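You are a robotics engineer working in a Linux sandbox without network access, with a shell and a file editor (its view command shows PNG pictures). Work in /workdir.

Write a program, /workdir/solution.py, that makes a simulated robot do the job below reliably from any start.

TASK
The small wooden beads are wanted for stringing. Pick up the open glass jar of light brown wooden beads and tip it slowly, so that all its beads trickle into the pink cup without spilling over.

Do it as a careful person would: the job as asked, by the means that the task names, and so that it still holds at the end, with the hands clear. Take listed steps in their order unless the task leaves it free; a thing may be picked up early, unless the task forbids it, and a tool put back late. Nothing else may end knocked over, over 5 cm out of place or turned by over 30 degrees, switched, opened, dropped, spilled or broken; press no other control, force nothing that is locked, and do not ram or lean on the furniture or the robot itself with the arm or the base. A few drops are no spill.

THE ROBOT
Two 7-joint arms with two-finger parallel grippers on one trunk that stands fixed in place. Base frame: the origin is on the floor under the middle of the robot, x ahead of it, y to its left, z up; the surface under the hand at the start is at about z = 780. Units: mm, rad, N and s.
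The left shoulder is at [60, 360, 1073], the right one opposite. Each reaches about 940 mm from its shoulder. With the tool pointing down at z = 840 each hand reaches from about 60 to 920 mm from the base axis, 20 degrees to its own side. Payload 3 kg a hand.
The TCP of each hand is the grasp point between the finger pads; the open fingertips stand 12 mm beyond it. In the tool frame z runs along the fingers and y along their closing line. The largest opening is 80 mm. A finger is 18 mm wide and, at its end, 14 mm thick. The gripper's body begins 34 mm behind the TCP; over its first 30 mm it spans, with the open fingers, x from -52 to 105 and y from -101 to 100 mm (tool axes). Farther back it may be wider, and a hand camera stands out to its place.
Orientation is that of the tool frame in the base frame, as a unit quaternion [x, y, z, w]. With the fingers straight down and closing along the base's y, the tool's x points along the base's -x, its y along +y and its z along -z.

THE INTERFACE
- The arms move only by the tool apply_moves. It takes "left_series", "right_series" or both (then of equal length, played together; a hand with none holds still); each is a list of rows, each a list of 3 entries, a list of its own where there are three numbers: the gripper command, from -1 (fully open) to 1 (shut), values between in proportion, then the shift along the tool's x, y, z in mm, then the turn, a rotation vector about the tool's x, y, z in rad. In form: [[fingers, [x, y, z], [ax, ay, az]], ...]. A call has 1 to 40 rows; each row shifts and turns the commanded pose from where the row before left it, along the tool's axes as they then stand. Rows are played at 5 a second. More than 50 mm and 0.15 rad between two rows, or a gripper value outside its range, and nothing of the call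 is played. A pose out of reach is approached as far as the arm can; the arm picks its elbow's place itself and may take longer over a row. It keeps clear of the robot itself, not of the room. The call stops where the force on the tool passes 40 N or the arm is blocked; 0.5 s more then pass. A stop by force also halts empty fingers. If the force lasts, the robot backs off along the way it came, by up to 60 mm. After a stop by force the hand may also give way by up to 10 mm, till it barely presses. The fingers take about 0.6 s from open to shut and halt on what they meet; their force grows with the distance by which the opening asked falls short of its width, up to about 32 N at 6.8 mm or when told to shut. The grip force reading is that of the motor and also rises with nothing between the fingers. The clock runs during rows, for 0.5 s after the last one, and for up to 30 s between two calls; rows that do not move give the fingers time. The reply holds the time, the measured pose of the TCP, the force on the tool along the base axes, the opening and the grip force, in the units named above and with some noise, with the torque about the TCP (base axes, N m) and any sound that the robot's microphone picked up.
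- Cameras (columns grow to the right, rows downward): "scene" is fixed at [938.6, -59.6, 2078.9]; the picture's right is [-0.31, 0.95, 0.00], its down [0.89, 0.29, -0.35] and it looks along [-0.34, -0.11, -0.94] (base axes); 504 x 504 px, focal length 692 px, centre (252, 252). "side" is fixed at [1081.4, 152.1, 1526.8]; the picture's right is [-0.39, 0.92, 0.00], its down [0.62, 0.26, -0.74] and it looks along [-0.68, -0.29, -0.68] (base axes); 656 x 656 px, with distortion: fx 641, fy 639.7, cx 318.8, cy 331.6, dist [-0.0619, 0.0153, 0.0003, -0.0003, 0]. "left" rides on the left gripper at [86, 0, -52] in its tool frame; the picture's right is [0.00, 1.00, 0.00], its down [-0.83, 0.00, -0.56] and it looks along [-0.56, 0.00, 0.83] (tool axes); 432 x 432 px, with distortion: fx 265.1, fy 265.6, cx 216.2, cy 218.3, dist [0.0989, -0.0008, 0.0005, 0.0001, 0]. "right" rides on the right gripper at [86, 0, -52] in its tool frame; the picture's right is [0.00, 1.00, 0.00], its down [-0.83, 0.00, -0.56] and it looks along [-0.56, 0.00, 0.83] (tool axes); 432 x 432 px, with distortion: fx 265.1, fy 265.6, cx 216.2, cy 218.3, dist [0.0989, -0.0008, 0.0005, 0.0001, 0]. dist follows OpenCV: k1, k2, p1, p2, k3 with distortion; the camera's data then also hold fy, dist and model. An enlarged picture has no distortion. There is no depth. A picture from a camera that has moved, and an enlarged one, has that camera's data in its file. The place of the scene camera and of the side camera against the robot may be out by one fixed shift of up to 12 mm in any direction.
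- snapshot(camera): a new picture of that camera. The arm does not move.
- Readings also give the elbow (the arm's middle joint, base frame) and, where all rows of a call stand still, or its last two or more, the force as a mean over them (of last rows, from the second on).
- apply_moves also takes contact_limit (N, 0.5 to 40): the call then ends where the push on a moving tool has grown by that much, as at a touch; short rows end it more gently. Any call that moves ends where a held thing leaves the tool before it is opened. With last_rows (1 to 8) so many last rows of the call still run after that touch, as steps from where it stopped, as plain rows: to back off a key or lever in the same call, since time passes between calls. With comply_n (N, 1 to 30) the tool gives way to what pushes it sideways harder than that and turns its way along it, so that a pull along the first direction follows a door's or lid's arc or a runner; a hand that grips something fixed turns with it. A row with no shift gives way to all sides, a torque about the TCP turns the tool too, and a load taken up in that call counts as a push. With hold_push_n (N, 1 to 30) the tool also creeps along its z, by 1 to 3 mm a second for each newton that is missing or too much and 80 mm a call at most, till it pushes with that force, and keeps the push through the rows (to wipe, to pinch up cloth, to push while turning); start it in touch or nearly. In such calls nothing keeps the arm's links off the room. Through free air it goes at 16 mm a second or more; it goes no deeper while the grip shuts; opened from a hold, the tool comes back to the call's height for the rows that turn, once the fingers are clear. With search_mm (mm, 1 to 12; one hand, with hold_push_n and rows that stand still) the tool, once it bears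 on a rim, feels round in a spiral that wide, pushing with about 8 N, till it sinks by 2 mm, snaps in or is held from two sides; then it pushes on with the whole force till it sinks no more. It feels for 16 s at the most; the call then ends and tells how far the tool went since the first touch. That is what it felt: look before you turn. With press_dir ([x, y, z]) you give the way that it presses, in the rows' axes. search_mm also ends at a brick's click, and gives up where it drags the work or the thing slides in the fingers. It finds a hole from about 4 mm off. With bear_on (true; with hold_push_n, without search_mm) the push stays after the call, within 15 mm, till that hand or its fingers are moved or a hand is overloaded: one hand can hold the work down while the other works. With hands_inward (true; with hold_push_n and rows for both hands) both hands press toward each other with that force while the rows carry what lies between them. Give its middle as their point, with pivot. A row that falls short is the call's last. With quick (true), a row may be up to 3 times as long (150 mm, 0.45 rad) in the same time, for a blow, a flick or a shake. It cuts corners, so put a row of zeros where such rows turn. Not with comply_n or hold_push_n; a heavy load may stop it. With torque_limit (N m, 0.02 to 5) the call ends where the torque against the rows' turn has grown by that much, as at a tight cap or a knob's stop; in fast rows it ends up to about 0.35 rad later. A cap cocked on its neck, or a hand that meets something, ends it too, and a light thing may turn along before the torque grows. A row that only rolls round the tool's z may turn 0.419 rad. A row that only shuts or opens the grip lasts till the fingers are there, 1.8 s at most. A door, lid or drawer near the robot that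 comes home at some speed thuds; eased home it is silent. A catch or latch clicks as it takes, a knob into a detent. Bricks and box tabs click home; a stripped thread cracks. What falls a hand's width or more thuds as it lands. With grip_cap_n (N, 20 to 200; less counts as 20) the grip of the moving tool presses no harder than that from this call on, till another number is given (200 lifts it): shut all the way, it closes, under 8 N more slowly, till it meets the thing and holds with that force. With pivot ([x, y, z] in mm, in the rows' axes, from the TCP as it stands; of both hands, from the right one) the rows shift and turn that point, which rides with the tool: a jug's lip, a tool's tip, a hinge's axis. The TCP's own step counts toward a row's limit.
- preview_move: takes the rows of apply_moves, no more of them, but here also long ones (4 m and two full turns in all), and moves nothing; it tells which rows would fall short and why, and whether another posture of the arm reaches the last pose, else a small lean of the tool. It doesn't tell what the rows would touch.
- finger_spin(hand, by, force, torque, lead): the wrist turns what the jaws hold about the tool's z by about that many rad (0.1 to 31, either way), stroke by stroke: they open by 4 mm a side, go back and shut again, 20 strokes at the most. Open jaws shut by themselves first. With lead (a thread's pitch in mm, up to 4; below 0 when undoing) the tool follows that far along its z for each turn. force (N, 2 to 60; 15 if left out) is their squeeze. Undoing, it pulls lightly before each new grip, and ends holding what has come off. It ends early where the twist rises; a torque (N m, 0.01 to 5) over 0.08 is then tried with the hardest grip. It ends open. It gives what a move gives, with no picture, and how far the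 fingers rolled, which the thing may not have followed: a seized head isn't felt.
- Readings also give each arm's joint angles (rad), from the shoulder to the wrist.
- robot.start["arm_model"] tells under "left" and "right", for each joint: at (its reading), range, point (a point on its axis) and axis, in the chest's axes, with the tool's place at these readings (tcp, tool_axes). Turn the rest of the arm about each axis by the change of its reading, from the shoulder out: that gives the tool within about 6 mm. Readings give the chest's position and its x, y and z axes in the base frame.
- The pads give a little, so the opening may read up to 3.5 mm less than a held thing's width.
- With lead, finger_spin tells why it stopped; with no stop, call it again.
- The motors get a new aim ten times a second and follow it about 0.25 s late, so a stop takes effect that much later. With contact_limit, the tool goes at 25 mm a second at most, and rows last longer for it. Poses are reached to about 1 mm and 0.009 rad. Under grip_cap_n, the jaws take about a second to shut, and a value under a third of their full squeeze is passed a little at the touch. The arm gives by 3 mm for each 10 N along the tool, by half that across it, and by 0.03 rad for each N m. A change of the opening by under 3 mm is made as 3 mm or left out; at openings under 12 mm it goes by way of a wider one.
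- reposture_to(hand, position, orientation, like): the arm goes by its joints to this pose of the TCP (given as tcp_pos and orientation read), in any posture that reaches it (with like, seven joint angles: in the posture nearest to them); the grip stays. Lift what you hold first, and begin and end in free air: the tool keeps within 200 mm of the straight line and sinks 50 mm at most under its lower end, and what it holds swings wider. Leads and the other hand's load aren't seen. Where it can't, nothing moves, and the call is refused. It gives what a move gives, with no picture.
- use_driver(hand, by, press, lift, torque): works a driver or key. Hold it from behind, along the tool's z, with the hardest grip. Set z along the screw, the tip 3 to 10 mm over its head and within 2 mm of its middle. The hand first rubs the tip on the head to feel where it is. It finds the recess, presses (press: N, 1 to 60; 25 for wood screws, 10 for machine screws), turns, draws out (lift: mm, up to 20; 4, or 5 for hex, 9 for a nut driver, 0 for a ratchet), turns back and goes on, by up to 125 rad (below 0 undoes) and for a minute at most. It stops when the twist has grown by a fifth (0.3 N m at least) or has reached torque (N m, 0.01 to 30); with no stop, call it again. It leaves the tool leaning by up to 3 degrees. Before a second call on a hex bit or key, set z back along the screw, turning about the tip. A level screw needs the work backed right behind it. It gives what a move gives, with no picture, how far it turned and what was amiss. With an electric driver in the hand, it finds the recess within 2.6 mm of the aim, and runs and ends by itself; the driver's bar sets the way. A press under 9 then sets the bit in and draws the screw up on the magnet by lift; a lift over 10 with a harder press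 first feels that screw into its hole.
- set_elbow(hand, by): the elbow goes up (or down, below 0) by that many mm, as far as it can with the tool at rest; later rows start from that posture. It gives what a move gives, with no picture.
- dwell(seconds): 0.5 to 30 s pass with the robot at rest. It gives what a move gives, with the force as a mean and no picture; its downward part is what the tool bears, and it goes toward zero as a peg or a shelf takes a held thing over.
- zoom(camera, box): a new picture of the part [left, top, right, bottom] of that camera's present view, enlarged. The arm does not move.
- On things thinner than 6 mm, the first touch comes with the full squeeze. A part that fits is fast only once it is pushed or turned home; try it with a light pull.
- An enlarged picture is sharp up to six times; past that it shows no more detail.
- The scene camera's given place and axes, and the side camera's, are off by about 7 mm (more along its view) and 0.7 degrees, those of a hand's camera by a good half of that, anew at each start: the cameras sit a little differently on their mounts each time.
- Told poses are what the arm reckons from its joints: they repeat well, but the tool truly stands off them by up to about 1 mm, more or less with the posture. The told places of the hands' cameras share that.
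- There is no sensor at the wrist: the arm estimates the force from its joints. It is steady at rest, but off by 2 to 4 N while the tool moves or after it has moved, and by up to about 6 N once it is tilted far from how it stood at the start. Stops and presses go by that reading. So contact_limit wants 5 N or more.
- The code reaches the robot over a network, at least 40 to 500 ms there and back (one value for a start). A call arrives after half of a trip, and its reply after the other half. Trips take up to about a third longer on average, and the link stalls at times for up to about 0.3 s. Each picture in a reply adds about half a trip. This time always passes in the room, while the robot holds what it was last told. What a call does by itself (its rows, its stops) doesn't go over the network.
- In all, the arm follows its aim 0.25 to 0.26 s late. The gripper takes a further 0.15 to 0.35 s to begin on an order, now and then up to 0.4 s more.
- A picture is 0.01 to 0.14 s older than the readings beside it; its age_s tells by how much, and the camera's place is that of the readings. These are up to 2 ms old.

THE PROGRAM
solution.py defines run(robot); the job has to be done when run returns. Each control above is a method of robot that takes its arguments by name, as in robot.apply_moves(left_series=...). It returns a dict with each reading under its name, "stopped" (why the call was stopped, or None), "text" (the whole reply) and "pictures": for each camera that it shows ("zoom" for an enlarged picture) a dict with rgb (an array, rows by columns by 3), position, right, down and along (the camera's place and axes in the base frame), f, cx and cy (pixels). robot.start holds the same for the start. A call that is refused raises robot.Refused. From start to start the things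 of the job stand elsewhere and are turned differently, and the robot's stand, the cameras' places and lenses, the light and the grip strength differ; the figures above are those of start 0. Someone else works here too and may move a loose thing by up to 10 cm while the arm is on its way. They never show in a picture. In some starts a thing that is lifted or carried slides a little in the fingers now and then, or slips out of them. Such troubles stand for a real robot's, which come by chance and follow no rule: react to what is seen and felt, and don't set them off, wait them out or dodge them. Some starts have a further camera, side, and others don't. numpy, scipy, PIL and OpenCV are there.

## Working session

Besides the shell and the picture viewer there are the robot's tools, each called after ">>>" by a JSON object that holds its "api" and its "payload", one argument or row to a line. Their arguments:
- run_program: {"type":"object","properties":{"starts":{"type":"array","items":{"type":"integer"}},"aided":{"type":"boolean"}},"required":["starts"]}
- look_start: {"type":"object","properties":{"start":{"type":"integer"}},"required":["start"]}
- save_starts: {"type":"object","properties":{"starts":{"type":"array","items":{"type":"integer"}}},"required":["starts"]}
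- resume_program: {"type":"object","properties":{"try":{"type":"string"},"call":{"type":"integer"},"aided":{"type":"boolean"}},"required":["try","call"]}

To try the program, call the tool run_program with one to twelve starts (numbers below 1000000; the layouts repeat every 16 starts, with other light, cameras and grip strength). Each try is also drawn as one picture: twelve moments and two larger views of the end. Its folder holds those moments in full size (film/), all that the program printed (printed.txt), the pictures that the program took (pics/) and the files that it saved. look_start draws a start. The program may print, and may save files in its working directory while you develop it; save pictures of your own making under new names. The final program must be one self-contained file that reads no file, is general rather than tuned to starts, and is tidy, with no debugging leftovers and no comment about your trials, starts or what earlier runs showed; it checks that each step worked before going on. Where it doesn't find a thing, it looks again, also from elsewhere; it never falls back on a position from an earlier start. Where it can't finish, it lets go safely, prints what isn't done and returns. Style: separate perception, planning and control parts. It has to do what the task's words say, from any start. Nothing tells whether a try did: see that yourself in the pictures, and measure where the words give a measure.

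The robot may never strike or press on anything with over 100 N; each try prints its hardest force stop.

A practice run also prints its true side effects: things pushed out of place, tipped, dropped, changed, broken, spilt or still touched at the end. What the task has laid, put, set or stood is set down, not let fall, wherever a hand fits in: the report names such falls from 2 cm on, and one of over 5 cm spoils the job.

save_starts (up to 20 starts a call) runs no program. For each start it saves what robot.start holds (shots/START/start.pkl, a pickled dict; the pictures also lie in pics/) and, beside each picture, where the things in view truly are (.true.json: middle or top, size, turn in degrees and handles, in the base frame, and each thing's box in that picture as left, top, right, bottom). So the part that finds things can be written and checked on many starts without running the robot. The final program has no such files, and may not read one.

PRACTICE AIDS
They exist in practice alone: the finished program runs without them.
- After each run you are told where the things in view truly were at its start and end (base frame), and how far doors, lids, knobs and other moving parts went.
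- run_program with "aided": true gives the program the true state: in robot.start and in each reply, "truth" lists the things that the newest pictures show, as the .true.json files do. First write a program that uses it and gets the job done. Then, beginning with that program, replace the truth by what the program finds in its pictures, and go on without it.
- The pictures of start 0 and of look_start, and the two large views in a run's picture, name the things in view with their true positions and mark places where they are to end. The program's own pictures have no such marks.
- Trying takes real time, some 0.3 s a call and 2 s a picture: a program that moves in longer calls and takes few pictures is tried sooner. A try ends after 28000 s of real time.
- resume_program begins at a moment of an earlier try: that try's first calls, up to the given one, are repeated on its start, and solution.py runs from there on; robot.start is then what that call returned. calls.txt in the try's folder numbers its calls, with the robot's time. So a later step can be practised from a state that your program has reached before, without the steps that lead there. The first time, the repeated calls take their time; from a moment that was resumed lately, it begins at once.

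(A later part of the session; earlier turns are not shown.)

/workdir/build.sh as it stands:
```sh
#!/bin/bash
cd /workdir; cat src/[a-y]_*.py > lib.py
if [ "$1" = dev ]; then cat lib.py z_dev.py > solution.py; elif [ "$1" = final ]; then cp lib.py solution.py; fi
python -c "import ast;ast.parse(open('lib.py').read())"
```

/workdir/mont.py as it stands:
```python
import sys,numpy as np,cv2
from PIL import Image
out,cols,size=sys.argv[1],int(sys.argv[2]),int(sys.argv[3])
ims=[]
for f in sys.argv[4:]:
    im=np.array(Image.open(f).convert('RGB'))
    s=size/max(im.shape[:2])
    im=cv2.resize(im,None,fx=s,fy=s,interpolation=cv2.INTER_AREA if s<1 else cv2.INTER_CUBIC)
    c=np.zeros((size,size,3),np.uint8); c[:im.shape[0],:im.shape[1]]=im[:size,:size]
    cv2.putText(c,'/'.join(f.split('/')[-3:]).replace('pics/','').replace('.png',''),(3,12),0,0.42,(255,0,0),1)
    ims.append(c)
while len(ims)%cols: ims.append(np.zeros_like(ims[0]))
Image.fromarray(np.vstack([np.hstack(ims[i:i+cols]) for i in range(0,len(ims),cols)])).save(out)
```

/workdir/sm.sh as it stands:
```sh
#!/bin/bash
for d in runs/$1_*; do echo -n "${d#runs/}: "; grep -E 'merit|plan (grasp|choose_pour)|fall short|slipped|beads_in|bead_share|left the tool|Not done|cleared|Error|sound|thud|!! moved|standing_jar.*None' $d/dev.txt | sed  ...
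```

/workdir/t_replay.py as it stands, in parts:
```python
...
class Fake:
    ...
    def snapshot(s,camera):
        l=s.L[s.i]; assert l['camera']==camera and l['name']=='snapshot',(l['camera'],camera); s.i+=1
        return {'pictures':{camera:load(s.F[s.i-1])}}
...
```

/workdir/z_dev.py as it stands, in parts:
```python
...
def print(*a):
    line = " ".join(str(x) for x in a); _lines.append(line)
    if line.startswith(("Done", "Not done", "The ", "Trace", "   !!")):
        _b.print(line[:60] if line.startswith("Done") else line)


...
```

```bash
cd /workdir && ./sm.sh 020 | cut -c1-800; grep -nE -B3 -A4 "slipped" runs/020_start41/dev.txt | cut -c1-170; grep -E "measure_hold" runs/020_start41/dev.txt | tail -32 | cut -c1-140
```

```text
020_start1000:  m 4.99; grasp: -70 ; m 4.95; choose_pour: [-130, -45, -60, 0] ; [60] beads_in_tipped_jar: 0 ; [63] beads_in_upright_jar: 0 ; m 4.95; choose_pour: [-115, -45, -85, 0] ; [96] beads_in_tipped_jar: 0 ; [99] beads_in_upright_jar: 0 ; m 5; [113] bead_share: 0.59 ; pivot 0.4 tilt 0.2 true tilt 0 err(tool) [-0.   0.5  0.1] 
020_start1008:  m 4.99; grasp: -71 ; m 4.26; choose_pour: [-102, -25, -35, 0] ; [60] beads_in_tipped_jar: 0 ; [63] beads_in_upright_jar: 0 ; m 4.39; choose_pour: [-117, -25, -10, 0] ; [96] beads_in_tipped_jar: 0 ; [99] beads_in_upright_jar: 0 ; m 5; [114] bead_share: 0.34 ; pivot -1.2 tilt 0.5 true tilt 2 err(tool) [-0.2 -0.2 -0.5] 
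020_start26:  m 4.99; grasp: -72 ; m 4.17; choose_pour: [-95, -45, -110, 0] ; [62] beads_in_tipped_jar: 0 ; [65] beads_in_upright_jar: 0 ; m 4.19; choose_pour: [-95, -35, -10, 0] ; [98] beads_in_tipped_jar: 0 ; [101] beads_in_upright_jar: 0 ; m 5; [117] bead_share: 0.74 ; pivot 0.7 tilt 0.5 true tilt 1 err(tool) [0.3 0.1 0.2] 
020_start41:  m 4.96; grasp: -76 ;#24 apply_moves t=47 stop=stopped in row 5 (left hand): the held thing left the tool; L=[660.2, 76.1, 881.2] F=[-0.4, -5.4, 0.2] w=53.4 g=40.6 ;The jar slipped out of the fingers; looking for it.; m 4.96; grasp: -76 ; m 4.22; choose_pour: [-112, -25, -10, 0] ; [78] beads_in_tipped_jar: 0 ; [81] beads_in_upright_jar: 0 ; m 4.29; choose_pour: [-82, -55, -60, 0] ; [116] beads_in_tipped_jar: 0 ; [119] beads_in_upright_jar: 0 ; m 5; [133] bead_share: 0.29 ; pivot 2.9 tilt 0.2 true tilt 8 err(tool) [ 0.6  1.1 -5. ] 
020_start42:  m 4.99; grasp: -75 ; m 4.37; choose_pour: [-95, -45, -110, 0] ; [62] beads_in_tipped_jar: 0 ; [65] beads_in_upright_jar: 0 ; m 4.47; choose_pour: [-80, -55, -110, 0] ; [98] beads_in_tipped_jar: 0 ; [101] beads_in_upright_jar: 0 ; m 5; [117] bead_share: 0.83 ; pivot -1.3 tilt 0.4 true tilt 1 err(tool) [ 0.6 -0.1 -1.1] 
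25-#22 apply_moves t=41.8 stop=None L=[660.8, 76.3, 841.4] F=[-0.4, -4.0, 0.1] w=70.6 g=41.4 q=[0.099, 0.707, 0.143, 1.922, 1.812, 1.042, 0.489] 
26-   [23] measure_hold: score 0.47 slide [ 0.4  0.2 -0.6] pivot 0.3 tilt 0.6 true tilt 0 err(tool) [ 0.  -0.   0.1] (3.1s)
27-#24 apply_moves t=47.0 stop=stopped in row 5 (left hand): the held thing left the tool;  L=[660.2, 76.1, 881.2] F=[-0.4, -5.4, 0.2] w=53.4 g=40.6 q=[0.094, 0.614, 0.15
28:The jar slipped out of the fingers; looking for it.
29-#25 apply_moves t=48.7 stop=None L=[660.2, 76.6, 881.3] F=[0.5, -4.6, -0.2] w=80.0 g=0.0 q=[0.094, 0.613, 0.152, 1.963, 1.791, 1.033, 0.545] 
30-#26 apply_moves t=51.8 stop=None L=[619.6, 235.3, 1072.9] F=[0.8, -4.3, -0.4] w=80.0 g=0.0 q=[-0.108, 0.094, 0.023, 2.218, 1.482, 1.276, 0.859] 
31-   [27] find_standing_jar: reach 140.0 [659.5  68.7] score 1.16 err [-0.5 -1.3] (1.1s)
32-   merit 4.96
   [23] measure_hold: score 0.47 slide [ 0.4  0.2 -0.6] pivot 0.3 tilt 0.6 true tilt 0 err(tool) [ 0.  -0.   0.1] (3.1s)
   [43] measure_hold: score 0.49 slide [-0.   0.1 -0.8] pivot -0.2 tilt 0.3 true tilt 0 err(tool) [ 0.6  0.6 -0.4] (2.5s)
   [45] measure_hold: score 0.44 slide [-0.   0.1 -0.8] pivot -0.2 tilt 0.3 true tilt 0 err(tool) [ 0.1 -0.1 -0.3] (2.0s)
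   [51] measure_hold: score 0.43 slide [-0.   0.1 -0.8] pivot -0.2 tilt 0.1 true tilt 1 err(tool) [ 0.2  0.6 -0.6] (2.4s)
   [54] measure_hold: score 0.44 slide [-1.1  0.9 -0.5] pivot -0.3 tilt 30.4 true tilt 30 err(tool) [-0.2 -0.1 -0. ] (2.0s)
   [56] measure_hold: score 0.41 slide [-0.8  0.2 -0. ] pivot 0.5 tilt 51.1 true tilt 51 err(tool) [-0.1  0.9  0.7] (2.8s)
   [58] measure_hold: score 0.40 slide [-2.9  0.2  0.4] pivot 0.2 tilt 68.2 true tilt 68 err(tool) [-2.5  0.9  1.3] (1.6s)
   [60] measure_hold: score 0.29 slide [-2.9  0.2  0.4] pivot 0.2 tilt 79.7 true tilt 80 err(tool) [-3.   0.7  1. ] (1.0s)
   [62] measure_hold: score 0.31 slide [-2.9  0.2  0.4] pivot 0.2 tilt 92.3 true tilt 92 err(tool) [-2.4  1.2  0.6] (1.1s)
   [64] measure_hold: score 0.32 slide [-2.9  0.2  0.4] pivot 0.2 tilt 103.8 true tilt 104 err(tool) [-2.8  0.8  0.5] (1.7s)
   [67] measure_hold: score 0.31 slide [-2.9  0.2  0.4] pivot 0.2 tilt 116.0 true tilt 116 err(tool) [-2.1  0.7  1. ] (1.9s)
   [70] measure_hold: score 0.34 slide [-2.9  0.2  0.4] pivot 0.2 tilt 128.2 true tilt 127 err(tool) [-2.4  0.8  0.4] (2.3s)
   [73] measure_hold: score 0.36 slide [-1.6  0.6 -1.4] pivot 0.7 tilt 139.6 true tilt 134 err(tool) [-2.4  0.9 -2.5] (2.6s)
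   [78] measure_hold: score 0.26 slide [-1.6  0.6 -1.4] pivot 0.7 tilt 139.1 true tilt 134 err(tool) [-2.8  0.6 -2.7] (2.8s)
   [78] measure_hold: score 0.26 slide [-1.6  0.6 -1.4] pivot 0.7 tilt 139.1 true tilt 134 err(tool) [-2.8  0.6 -2.7] (6.9s)
   [81] measure_hold: score 0.42 slide [ 1.3  0.1 -1.4] pivot 1.8 tilt 0.7 true tilt 5 err(tool) [ 0.9 -0.1 -2.4] (2.5s)
   [82] measure_hold: score 0.41 slide [ 1.3  0.1 -1.4] pivot 1.8 tilt 0.7 true tilt 5 err(tool) [ 0.6  0.3 -3.3] (2.6s)
   [89] measure_hold: score 0.35 slide [ 1.3  0.1 -1.4] pivot 1.8 tilt 0.3 true tilt 5 err(tool) [ 0.3  0.4 -2.8] (2.4s)
   [92] measure_hold: score 0.34 slide [ 1.3  0.1 -1.4] pivot 1.8 tilt 30.2 true tilt 28 err(tool) [ 0.4  0.3 -2.3] (2.6s)
   [94] measure_hold: score 0.44 slide [ 1.3  0.1 -1.4] pivot 1.8 tilt 51.8 true tilt 49 err(tool) [ 0.5  0.1 -2.5] (2.7s)
   [96] measure_hold: score 0.39 slide [ 1.3  0.1 -1.4] pivot 1.8 tilt 68.2 true tilt 66 err(tool) [-0.   0.6 -2. ] (3.0s)
   [98] measure_hold: score 0.44 slide [ 1.7  0.5 -0.9] pivot 2.2 tilt 79.9 true tilt 77 err(tool) [ 0.3  0.9 -2.3] (2.1s)
   [100] measure_hold: score 0.46 slide [ 1.2  0.4 -1.1] pivot 2.7 tilt 91.5 true tilt 89 err(tool) [ 0.7  0.1 -2.1] (2.5s)
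   [102] measure_hold: score 0.42 slide [ 0.6 -0.1 -2.2] pivot 0.9 tilt 105.1 true tilt 102 err(tool) [-0.9  1.1 -3.2] (2.1s)
   [105] measure_hold: score 0.39 slide [ 0.6  0.4 -1.8] pivot 0.5 tilt 116.0 true tilt 113 err(tool) [-0.4  0.7 -3.1] (2.2s)
   [108] measure_hold: score 0.37 slide [ 0.6  0.4 -1.8] pivot 0.5 tilt 128.2 true tilt 125 err(tool) [-0.5  0.8 -3.6] (1.9s)
   [111] measure_hold: score 0.43 slide [ 4.2  0.8 -1.3] pivot 2.5 tilt 138.9 true tilt 136 err(tool) [ 3.4  1.1 -2.6] (2.4s)
   [116] measure_hold: score 0.43 slide [ 3.9  0.5 -1.8] pivot 2.6 tilt 139.2 true tilt 137 err(tool) [ 3.2  1.1 -2.9] (2.3s)
   [119] measure_hold: score 0.40 slide [ 5.   0.8 -2.3] pivot 2.9 tilt 0.6 true tilt 8 err(tool) [ 0.2  0.5 -4.3] (2.5s)
   [124] measure_hold: score 0.40 slide [ 5.   0.8 -2.3] pivot 2.9 tilt 0.2 true tilt 8 err(tool) [ 0.5  1.2 -4. ] (2.3s)
   [126] measure_hold: score 0.35 slide [ 5.   0.8 -2.3] pivot 2.9 tilt 0.2 true tilt 8 err(tool) [ 0.6  1.1 -5. ] (2.3s)
```

```bash
cd /workdir && ./build.sh final; cp solution.py view/final_v2.py; awk 'length>120' solution.py; grep -nE "open\(|truth|_state|TODO|debug" solution.py; python3 -c "import solution"
```

```text
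(no output)
```

>>> {"api": "run_program", "payload": {
  "starts": [2012,2013,2014,2015,2016,2017,2018,2019,2020,2021,2022,2023]
}}

```text
start 2012: the program ran to its end; ended at 177 s after 77 calls; force stops 0; side effects: none; picture: runs/021_start2012/film.png
truly, at the start (base frame, mm): jar of wooden beads middle [767.0, 42.0, 829.0], turned 68.0 degrees; weighing cup middle [580.0, -103.0, 818.0], turned 26.0 degrees; lid middle [658.0, -283.0, 874.0], turned -135.0 degrees; jar of turquoise glass beads middle [658.0, -283.0, 829.0], turned -135.0 degrees; water jug middle [718.0, -435.0, 852.0], turned -45.0 degrees; lid middle [707.0, -198.0, 787.0], turned -135.0 degrees; lid of the ultrasonic cleaner middle [911.0, -190.0, 890.0], turned to -0.0 degrees (shut 0.0, open 102.0)
truly, at the end (base frame, mm): jar of wooden beads middle [767.0, 40.0, 829.0], turned 71.0 degrees; weighing cup middle [580.0, -103.0, 818.0], turned 26.0 degrees; bead scale tare button middle [929.0, 4.0, 803.0], slid to -0.0 (shut 0.0, open 2.0); start key of the ultrasonic cleaner middle [844.0, -122.0, 831.0], slid to -0.0 (shut 0.0, open 2.0)
truly, parts that move: lid of the ultrasonic cleaner turns from 0 (shut) to 102 (open) degrees: -0 at the start, -0 to -0 on the way, -0 at the end; bead scale tare button slides from 0 (shut) to 2 (open) mm: -0 at the start, -0 to -0 on the way, -0 at the end; start key of the ultrasonic cleaner slides from 0 (shut) to 2 (open) mm: -0 at the start, -0 to -0 on the way, -0 at the end
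Done: the beads are in the pink cup and the empty jar stands on the table.

start 2013: the program ran to its end; ended at 196 s after 77 calls; force stops 0; side effects: none; picture: runs/021_start2013/film.png
truly, at the start (base frame, mm): jar of wooden beads middle [739.0, 101.0, 829.0], turned -36.0 degrees; weighing cup middle [631.0, -174.0, 818.0], turned -1.0 degrees; lid middle [728.0, -283.0, 874.0], turned -135.0 degrees; jar of turquoise glass beads middle [728.0, -283.0, 829.0], turned -135.0 degrees; water jug middle [789.0, -435.0, 852.0], turned -45.0 degrees; lid middle [778.0, -198.0, 787.0], turned -135.0 degrees
truly, at the end (base frame, mm): jar of wooden beads middle [738.0, 101.0, 829.0], turned -36.0 degrees; weighing cup middle [631.0, -174.0, 818.0], turned -1.0 degrees
truly, parts that move: bead scale tare button slides from 0 (shut) to 2 (open) mm: -0 at the start, -0 to -0 on the way, -0 at the end; start key of the ultrasonic cleaner slides from 0 (shut) to 2 (open) mm: -0 at the start, -0 to -0 on the way, -0 at the end; lid of the ultrasonic cleaner turns from 0 (shut) to 102 (open) degrees: -0 at the start, -0 to -0 on the way, -0 at the end
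Done: the beads are in the pink cup and the empty jar stands on the table.

start 2014: the program ran to its end; ended at 71 s after 29 calls; force stops 0; side effects: none; picture: runs/021_start2014/film.png
truly, at the start (base frame, mm): jar of wooden beads middle [642.0, 105.0, 829.0], turned 57.0 degrees; weighing cup middle [577.0, -112.0, 818.0], turned 87.0 degrees; lid middle [658.0, -212.0, 874.0], turned -135.0 degrees; water jug middle [718.0, -364.0, 852.0], turned -45.0 degrees; jar of turquoise glass beads middle [658.0, -212.0, 829.0], turned -135.0 degrees; lid middle [707.0, -127.0, 787.0], turned -135.0 degrees; lid of the ultrasonic cleaner middle [911.0, -119.0, 890.0], turned to -0.0 degrees (shut 0.0, open 102.0)
truly, at the end (base frame, mm): jar of wooden beads middle [637.0, 115.0, 829.0], turned 63.0 degrees; weighing cup middle [577.0, -112.0, 818.0], turned 87.0 degrees
truly, parts that move: lid of the ultrasonic cleaner turns from 0 (shut) to 102 (open) degrees: -0 at the start, -0 to -0 on the way, -0 at the end; start key of the ultrasonic cleaner slides from 0 (shut) to 2 (open) mm: -0 at the start, -0 to -0 on the way, -0 at the end; bead scale tare button slides from 0 (shut) to 2 (open) mm: -0 at the start, -0 to -0 on the way, -0 at the end
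Not done: there is no way to tip the jar over the cup.
The jar slipped out of the fingers.

start 2015: the program ran to its end; ended at 183 s after 77 calls; force stops 0; side effects: none; picture: runs/021_start2015/film.png
truly, at the start (base frame, mm): jar of wooden beads middle [663.0, -1.0, 829.0], turned -26.0 degrees; weighing cup middle [532.0, -109.0, 818.0], turned 56.0 degrees; lid middle [658.0, -283.0, 874.0], turned -135.0 degrees; jar of turquoise glass beads middle [658.0, -283.0, 829.0], turned -135.0 degrees; water jug middle [718.0, -435.0, 852.0], turned -45.0 degrees; lid of the ultrasonic cleaner middle [911.0, -190.0, 890.0], turned to -0.0 degrees (shut 0.0, open 102.0)
truly, at the end (base frame, mm): jar of wooden beads middle [666.0, -11.0, 829.0], turned -25.0 degrees; weighing cup middle [532.0, -109.0, 818.0], turned 56.0 degrees; start key of the ultrasonic cleaner middle [844.0, -122.0, 831.0], slid to -0.0 (shut 0.0, open 2.0)
truly, parts that move: lid of the ultrasonic cleaner turns from 0 (shut) to 102 (open) degrees: -0 at the start, -0 to -0 on the way, -0 at the end; start key of the ultrasonic cleaner slides from 0 (shut) to 2 (open) mm: -0 at the start, -0 to -0 on the way, -0 at the end; bead scale tare button slides from 0 (shut) to 2 (open) mm: -0 at the start, -0 to -0 on the way, -0 at the end
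Done: the beads are in the pink cup and the empty jar stands on the table.

start 2016: the program ran to its end; ended at 195 s after 77 calls; force stops 0; side effects: none; picture: runs/021_start2016/film.png
truly, at the start (base frame, mm): jar of wooden beads middle [818.0, -88.0, 829.0], turned -148.0 degrees; weighing cup middle [541.0, -251.0, 818.0], turned -90.0 degrees; lid middle [693.0, -318.0, 874.0], turned -135.0 degrees; water jug middle [753.0, -470.0, 852.0], turned -45.0 degrees; jar of turquoise glass beads middle [693.0, -318.0, 829.0], turned -135.0 degrees
truly, at the end (base frame, mm): jar of wooden beads middle [819.0, -89.0, 829.0], turned -149.0 degrees; weighing cup middle [541.0, -251.0, 818.0], turned -90.0 degrees; start key of the ultrasonic cleaner middle [879.0, -158.0, 831.0], slid to -0.0 (shut 0.0, open 2.0); bead scale tare button middle [964.0, -31.0, 803.0], slid to -0.0 (shut 0.0, open 2.0); lid middle [742.0, -233.0, 787.0], turned -135.0 degrees; lid of the ultrasonic cleaner middle [947.0, -225.0, 890.0], turned to -0.0 degrees (shut 0.0, open 102.0); lid middle [693.0, -318.0, 874.0], turned -135.0 degrees; ultrasonic cleaner middle [938.0, -216.0, 833.0], turned -135.0 degrees; jar of turquoise glass beads middle [693.0, -318.0, 829.0], turned -135.0 degrees
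truly, parts that move: start key of the ultrasonic cleaner slides from 0 (shut) to 2 (open) mm: -0 at the start, -0 to -0 on the way, -0 at the end; bead scale tare button slides from 0 (shut) to 2 (open) mm: -0 at the start, -0 to -0 on the way, -0 at the end; lid of the ultrasonic cleaner turns from 0 (shut) to 102 (open) degrees: -0 at the start, -0 to -0 on the way, -0 at the end
Done: the beads are in the pink cup and the empty jar stands on the table.

start 2017: the program ran to its end; ended at 193 s after 77 calls; force stops 0; side effects: none; picture: runs/021_start2017/film.png
truly, at the start (base frame, mm): jar of wooden beads middle [782.0, 178.0, 829.0], turned 86.0 degrees; weighing cup middle [666.0, -105.0, 818.0], turned -46.0 degrees; lid middle [658.0, -283.0, 874.0], turned -135.0 degrees; jar of turquoise glass beads middle [658.0, -283.0, 829.0], turned -135.0 degrees; lid of the ultrasonic cleaner middle [911.0, -190.0, 890.0], turned to -0.0 degrees (shut 0.0, open 102.0); lid middle [707.0, -198.0, 787.0], turned -135.0 degrees; water jug middle [718.0, -435.0, 852.0], turned -45.0 degrees; start key of the ultrasonic cleaner middle [844.0, -122.0, 831.0], slid to -0.0 (shut 0.0, open 2.0)
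truly, at the end (base frame, mm): jar of wooden beads middle [783.0, 176.0, 829.0], turned 81.0 degrees; weighing cup middle [666.0, -105.0, 818.0], turned -46.0 degrees
truly, parts that move: lid of the ultrasonic cleaner turns from 0 (shut) to 102 (open) degrees: -0 at the start, -0 to -0 on the way, -0 at the end; start key of the ultrasonic cleaner slides from 0 (shut) to 2 (open) mm: -0 at the start, -0 to -0 on the way, -0 at the end; bead scale tare button slides from 0 (shut) to 2 (open) mm: -0 at the start, -0 to -0 on the way, -0 at the end
Done: the beads are in the pink cup and the empty jar stands on the table.

start 2018: the program ran to its end; ended at 226 s after 107 calls; force stops 0; side effects: none; picture: runs/021_start2018/film.png
truly, at the start (base frame, mm): jar of wooden beads middle [776.0, 214.0, 829.0], turned -46.0 degrees; weighing cup middle [506.0, -101.0, 818.0], turned 49.0 degrees; lid middle [693.0, -247.0, 874.0], turned -135.0 degrees; jar of turquoise glass beads middle [693.0, -247.0, 829.0], turned -135.0 degrees; water jug middle [753.0, -399.0, 852.0], turned -45.0 degrees; lid middle [742.0, -162.0, 787.0], turned -135.0 degrees
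truly, at the end (base frame, mm): jar of wooden beads middle [782.0, 199.0, 829.0], turned -47.0 degrees; weighing cup middle [506.0, -101.0, 818.0], turned 49.0 degrees
truly, parts that move: bead scale tare button slides from 0 (shut) to 2 (open) mm: -0 at the start, -0 to -0 on the way, -0 at the end; start key of the ultrasonic cleaner slides from 0 (shut) to 2 (open) mm: -0 at the start, -0 to -0 on the way, -0 at the end; lid of the ultrasonic cleaner turns from 0 (shut) to 102 (open) degrees: -0 at the start, -0 to -0 on the way, -0 at the end
The jar slipped out of the fingers; looking for it.
Done: the beads are in the pink cup and the empty jar stands on the table.

start 2019: the program ran to its end; ended at 190 s after 82 calls; force stops 0; side effects: none; picture: runs/021_start2019/film.png
truly, at the start (base frame, mm): jar of wooden beads middle [846.0, 88.0, 829.0], turned 37.0 degrees; weighing cup middle [522.0, -105.0, 818.0], turned -60.0 degrees; lid middle [693.0, -247.0, 874.0], turned -135.0 degrees; jar of turquoise glass beads middle [693.0, -247.0, 829.0], turned -135.0 degrees; water jug middle [753.0, -399.0, 852.0], turned -45.0 degrees
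truly, at the end (base frame, mm): jar of wooden beads middle [846.0, 88.0, 829.0], turned 45.0 degrees; weighing cup middle [522.0, -105.0, 818.0], turned -60.0 degrees; bead scale tare button middle [964.0, 40.0, 803.0], slid to -0.0 (shut 0.0, open 2.0); start key of the ultrasonic cleaner middle [879.0, -87.0, 831.0], slid to -0.0 (shut 0.0, open 2.0)
truly, parts that move: bead scale tare button slides from 0 (shut) to 2 (open) mm: -0 at the start, -0 to -0 on the way, -0 at the end; start key of the ultrasonic cleaner slides from 0 (shut) to 2 (open) mm: -0 at the start, -0 to -0 on the way, -0 at the end; lid of the ultrasonic cleaner turns from 0 (shut) to 102 (open) degrees: -0 at the start, -0 to -0 on the way, -0 at the end
Done: the beads are in the pink cup and the empty jar stands on the table.

start 2020: the program ran to its end; ended at 190 s after 81 calls; force stops 0; side effects: none; picture: runs/021_start2020/film.png
truly, at the start (base frame, mm): jar of wooden beads middle [658.0, 174.0, 829.0], turned 162.0 degrees; weighing cup middle [453.0, -106.0, 818.0], turned 1.0 degrees; lid middle [587.0, -283.0, 874.0], turned -135.0 degrees; lid of the ultrasonic cleaner middle [841.0, -190.0, 890.0], turned to -0.0 degrees (shut 0.0, open 102.0); start key of the ultrasonic cleaner middle [773.0, -122.0, 831.0], slid to -0.0 (shut 0.0, open 2.0); jar of turquoise glass beads middle [587.0, -283.0, 829.0], turned -135.0 degrees; lid middle [636.0, -198.0, 787.0], turned -135.0 degrees; ultrasonic cleaner middle [832.0, -181.0, 833.0], turned -135.0 degrees; water jug middle [647.0, -435.0, 852.0], turned -45.0 degrees
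truly, at the end (base frame, mm): jar of wooden beads middle [658.0, 175.0, 829.0], turned 162.0 degrees; weighing cup middle [453.0, -106.0, 818.0], turned 1.0 degrees; lid middle [587.0, -283.0, 874.0], turned -135.0 degrees
truly, parts that move: lid of the ultrasonic cleaner turns from 0 (shut) to 102 (open) degrees: -0 at the start, -0 to -0 on the way, -0 at the end; start key of the ultrasonic cleaner slides from 0 (shut) to 2 (open) mm: -0 at the start, -0 to -0 on the way, -0 at the end; bead scale tare button slides from 0 (shut) to 2 (open) mm: -0 at the start, -0 to -0 on the way, -0 at the end
Done: the beads are in the pink cup and the empty jar stands on the table.

start 2021: the program ran to its end; ended at 168 s after 73 calls; force stops 0; side effects: none; picture: runs/021_start2021/film.png
truly, at the start (base frame, mm): jar of wooden beads middle [608.0, 91.0, 829.0], turned 151.0 degrees; weighing cup middle [623.0, -67.0, 818.0], turned -48.0 degrees; lid middle [622.0, -247.0, 874.0], turned -135.0 degrees; jar of turquoise glass beads middle [622.0, -247.0, 829.0], turned -135.0 degrees; water jug middle [682.0, -399.0, 852.0], turned -45.0 degrees; lid of the ultrasonic cleaner middle [876.0, -155.0, 890.0], turned to -0.0 degrees (shut 0.0, open 102.0); lid middle [672.0, -163.0, 787.0], turned -135.0 degrees; start key of the ultrasonic cleaner middle [808.0, -87.0, 831.0], slid to -0.0 (shut 0.0, open 2.0)
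truly, at the end (base frame, mm): jar of wooden beads middle [608.0, 89.0, 829.0], turned 151.0 degrees; weighing cup middle [623.0, -67.0, 818.0], turned -48.0 degrees; bead scale tare button middle [894.0, 40.0, 803.0], slid to -0.0 (shut 0.0, open 2.0); start key of the ultrasonic cleaner middle [808.0, -87.0, 831.0], slid to -0.0 (shut 0.0, open 2.0)
truly, parts that move: lid of the ultrasonic cleaner turns from 0 (shut) to 102 (open) degrees: -0 at the start, -0 to -0 on the way, -0 at the end; start key of the ultrasonic cleaner slides from 0 (shut) to 2 (open) mm: -0 at the start, -0 to -0 on the way, -0 at the end; bead scale tare button slides from 0 (shut) to 2 (open) mm: -0 at the start, -0 to -0 on the way, -0 at the end
Done: the beads are in the pink cup and the empty jar stands on the table.

start 2022: the program ran to its end; ended at 196 s after 93 calls; force stops 0; side effects: none; picture: runs/021_start2022/film.png
truly, at the start (base frame, mm): jar of wooden beads middle [715.0, -94.0, 829.0], turned -175.0 degrees; weighing cup middle [557.0, -166.0, 818.0], turned -77.0 degrees; lid middle [622.0, -318.0, 874.0], turned -135.0 degrees; jar of turquoise glass beads middle [622.0, -318.0, 829.0], turned -135.0 degrees; water jug middle [682.0, -470.0, 852.0], turned -45.0 degrees; lid middle [672.0, -233.0, 787.0], turned -135.0 degrees
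truly, at the end (base frame, mm): jar of wooden beads middle [715.0, -96.0, 829.0], turned -180.0 degrees; weighing cup middle [557.0, -166.0, 818.0], turned -77.0 degrees; start key of the ultrasonic cleaner middle [808.0, -158.0, 831.0], slid to -0.0 (shut 0.0, open 2.0); bead scale tare button middle [894.0, -31.0, 803.0], slid to -0.0 (shut 0.0, open 2.0); lid of the ultrasonic cleaner middle [876.0, -225.0, 890.0], turned to -0.0 degrees (shut 0.0, open 102.0); lid middle [672.0, -233.0, 787.0], turned -135.0 degrees; ultrasonic cleaner middle [867.0, -216.0, 833.0], turned -135.0 degrees; lid middle [622.0, -318.0, 874.0], turned -135.0 degrees; bead scale middle [993.0, -53.0, 793.0], turned -135.0 degrees
truly, parts that move: bead scale tare button slides from 0 (shut) to 2 (open) mm: -0 at the start, -0 to -0 on the way, -0 at the end; start key of the ultrasonic cleaner slides from 0 (shut) to 2 (open) mm: -0 at the start, -0 to -0 on the way, -0 at the end; lid of the ultrasonic cleaner turns from 0 (shut) to 102 (open) degrees: -0 at the start, -0 to -0 on the way, -0 at the end
The jar slipped out of the fingers; looking for it.
Done: the beads are in the pink cup and the empty jar stands on the table.

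start 2023: the program ran to its end; ended at 231 s after 105 calls; force stops 0; side effects: none; picture: runs/021_start2023/film.png
truly, at the start (base frame, mm): jar of wooden beads middle [817.0, 204.0, 829.0], turned 174.0 degrees; weighing cup middle [454.0, -95.0, 818.0], turned 133.0 degrees; lid middle [693.0, -247.0, 874.0], turned -135.0 degrees; jar of turquoise glass beads middle [693.0, -247.0, 829.0], turned -135.0 degrees; lid middle [742.0, -162.0, 787.0], turned -135.0 degrees; water jug middle [753.0, -399.0, 852.0], turned -45.0 degrees; start key of the ultrasonic cleaner middle [879.0, -87.0, 831.0], slid to -0.0 (shut 0.0, open 2.0); lid of the ultrasonic cleaner middle [947.0, -155.0, 890.0], turned to -0.0 degrees (shut 0.0, open 102.0)
truly, at the end (base frame, mm): jar of wooden beads middle [817.0, 203.0, 829.0], turned 173.0 degrees; weighing cup middle [454.0, -95.0, 818.0], turned 133.0 degrees
truly, parts that move: start key of the ultrasonic cleaner slides from 0 (shut) to 2 (open) mm: -0 at the start, -0 to -0 on the way, -0 at the end; lid of the ultrasonic cleaner turns from 0 (shut) to 102 (open) degrees: -0 at the start, -0 to -0 on the way, -0 at the end; bead scale tare button slides from 0 (shut) to 2 (open) mm: -0 at the start, -0 to -0 on the way, -0 at the end
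The jar slipped out of the fingers; looking for it.
Done: the beads are in the pink cup and the empty jar stands on the table.
```

```bash
cd /workdir && P=runs/021_start2014/pics; tr '\n' ';' < runs/021_start2014/calls.txt; ls $P/*.png | xargs -n1 basename | tr '\n' ' '; python3 mont.py view/m1.png 4 400 $(ls $P/*left.png | tail -4) $(ls $P/*right.png | tail -2) $(ls runs/021_start2014/film/* | tail -2); for f in $(ls $P/*left.json | tail -3); do cat $f | tr -d ' \n' | cut -c1-260; echo; done
```

```text
1 5.6 s apply_moves;2 5.8 s snapshot;3 8.0 s snapshot;4 8.3 s snapshot;5 8.6 s snapshot;6 9.1 s snapshot;7 9.7 s zoom;8 16.3 s reposture_to;9 16.5 s snapshot;10 20.0 s snapshot;11 22.3 s apply_moves;12 22.5 s snapshot;13 26.2 s snapshot;14 28.2 s apply_moves;15 28.4 s snapshot;16 30.2 s snapshot;17 31.8 s apply_moves;18 32.0 s snapshot;19 33.2 s snapshot;20 36.6 s apply_moves;21 36.8 s snapshot;22 39.5 s apply_moves;23 39.7 s snapshot;24 43.7 s apply_moves;25 43.9 s snapshot;26 64.5 s snapshot;27 66.3 s apply_moves;28 68.2 s apply_moves;29 71.3 s apply_moves;000_left.png 000_right.png 000_scene.png 000_side.png 003_right.png 004_scene.png 005_side.png 006_right.png 007_scene.png 008_zoom.png 011_left.png 012_right.png 015_left.png 016_right.png 019_left.png 020_right.png 022_left.png 023_right.png 026_left.png 029_left.png 031_left.png 032_right.png {"position":[626.2,133.7,938.9],"right":[-0.8839,-0.4677,-0.0029],"down":[-0.352,0.6694,-0.6542],"along":[0.3079,-0.5772,-0.7563],"f":265.1,"cx":216.2,"cy":218.3,"fy":265.6,"dist":[0.0989,-0.0008,0.0005,0.0001,0],"model":"radial","age_s":0.099}

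{"position":[626.0,133.8,939.1],"right":[-0.8839,-0.4676,-0.0042],"down":[-0.3512,0.6696,-0.6544],"along":[0.3088,-0.577,-0.7561],"f":265.1,"cx":216.2,"cy":218.3,"fy":265.6,"dist":[0.0989,-0.0008,0.0005,0.0001,0],"model":"radial","age_s":0.114}

{"position":[626.2,134.1,979.6],"right":[-0.8841,-0.4671,-0.0045],"down":[-0.3506,0.6698,-0.6545],"along":[0.3088,-0.5771,-0.7561],"f":265.1,"cx":216.2,"cy":218.3,"fy":265.6,"dist":[0.0989,-0.0008,0.0005,0.0001,0],"model":"radial","age_s":0.095}
```

View /workdir/view/m1.png

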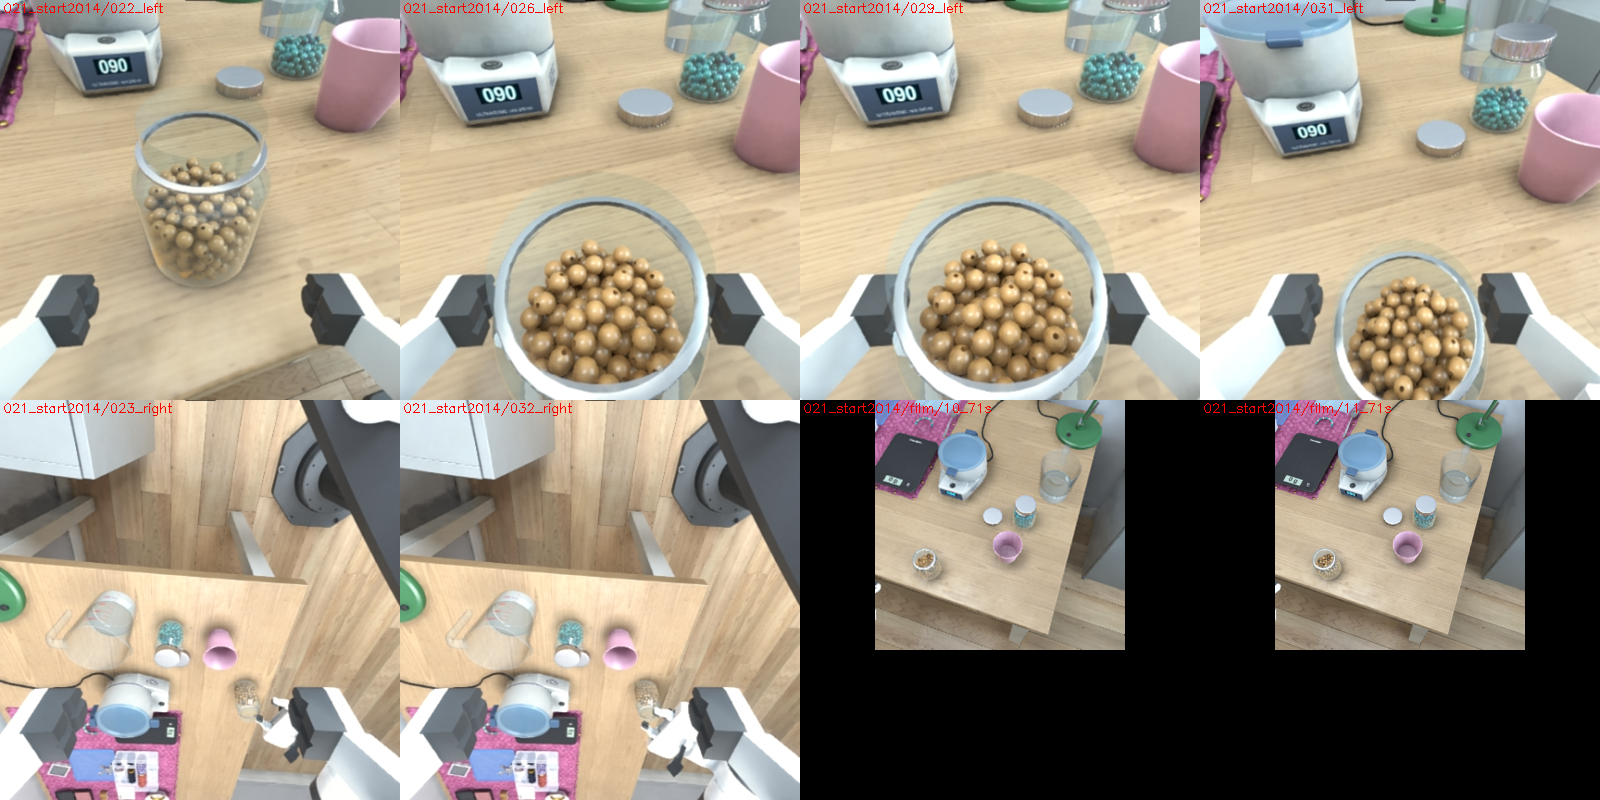

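```bash
cd /workdir && cat > solution.py <<'E'
def run(robot):
    r = robot.snapshot(camera="left")
    print(sorted(r), r.get("stopped"), r.get("left_gripper_width"), r.get("left_tcp_pos"), r["text"][:200])
    r = robot.snapshot(camera="right")
    print(sorted(r), r.get("stopped"), r.get("left_gripper_width"))
E
```

```text
(no output)
```

>>> {"api": "resume_program", "payload": {
  "try": "021_start2014",
  "call": 24
}}

```text
start 2014: the program ran to its end; ended at 44 s after 2 calls; force stops 0; side effects: jar wood is still touched; picture: runs/022_start2014/film.png
truly, at the start (base frame, mm): jar of wooden beads middle [642.0, 105.0, 829.0], turned 57.0 degrees; weighing cup middle [577.0, -112.0, 818.0], turned 87.0 degrees; lid middle [658.0, -212.0, 874.0], turned -135.0 degrees; water jug middle [718.0, -364.0, 852.0], turned -45.0 degrees; jar of turquoise glass beads middle [658.0, -212.0, 829.0], turned -135.0 degrees; lid middle [707.0, -127.0, 787.0], turned -135.0 degrees; lid of the ultrasonic cleaner middle [911.0, -119.0, 890.0], turned to -0.0 degrees (shut 0.0, open 102.0)
truly, at the end (base frame, mm): jar of wooden beads middle [642.0, 106.0, 829.0], turned 59.0 degrees; weighing cup middle [577.0, -112.0, 818.0], turned 87.0 degrees; lid middle [707.0, -127.0, 787.0], turned -135.0 degrees; start key of the ultrasonic cleaner middle [844.0, -51.0, 831.0], slid to -0.0 (shut 0.0, open 2.0); bead scale tare button middle [929.0, 75.0, 803.0], slid to -0.0 (shut 0.0, open 2.0); lid middle [658.0, -212.0, 874.0], turned -135.0 degrees; jar of turquoise glass beads middle [658.0, -212.0, 829.0], turned -135.0 degrees; ultrasonic cleaner middle [902.0, -110.0, 833.0], turned -135.0 degrees; lid of the ultrasonic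 cleaner middle [911.0, -119.0, 890.0], turned to -0.0 degrees (shut 0.0, open 102.0); bead scale middle [1029.0, 53.0, 793.0], turned -135.0 degrees
truly, parts that move: lid of the ultrasonic cleaner turns from 0 (shut) to 102 (open) degrees: -0 at the start, -0 to -0 on the way, -0 at the end; start key of the ultrasonic cleaner slides from 0 (shut) to 2 (open) mm: -0 at the start, -0 to -0 on the way, -0 at the end; bead scale tare button slides from 0 (shut) to 2 (open) mm: -0 at the start, -0 to -0 on the way, -0 at the end
['pictures', 'stopped', 'taken', 'text'] None None None taken
['pictures', 'stopped', 'taken', 'text'] None None
```

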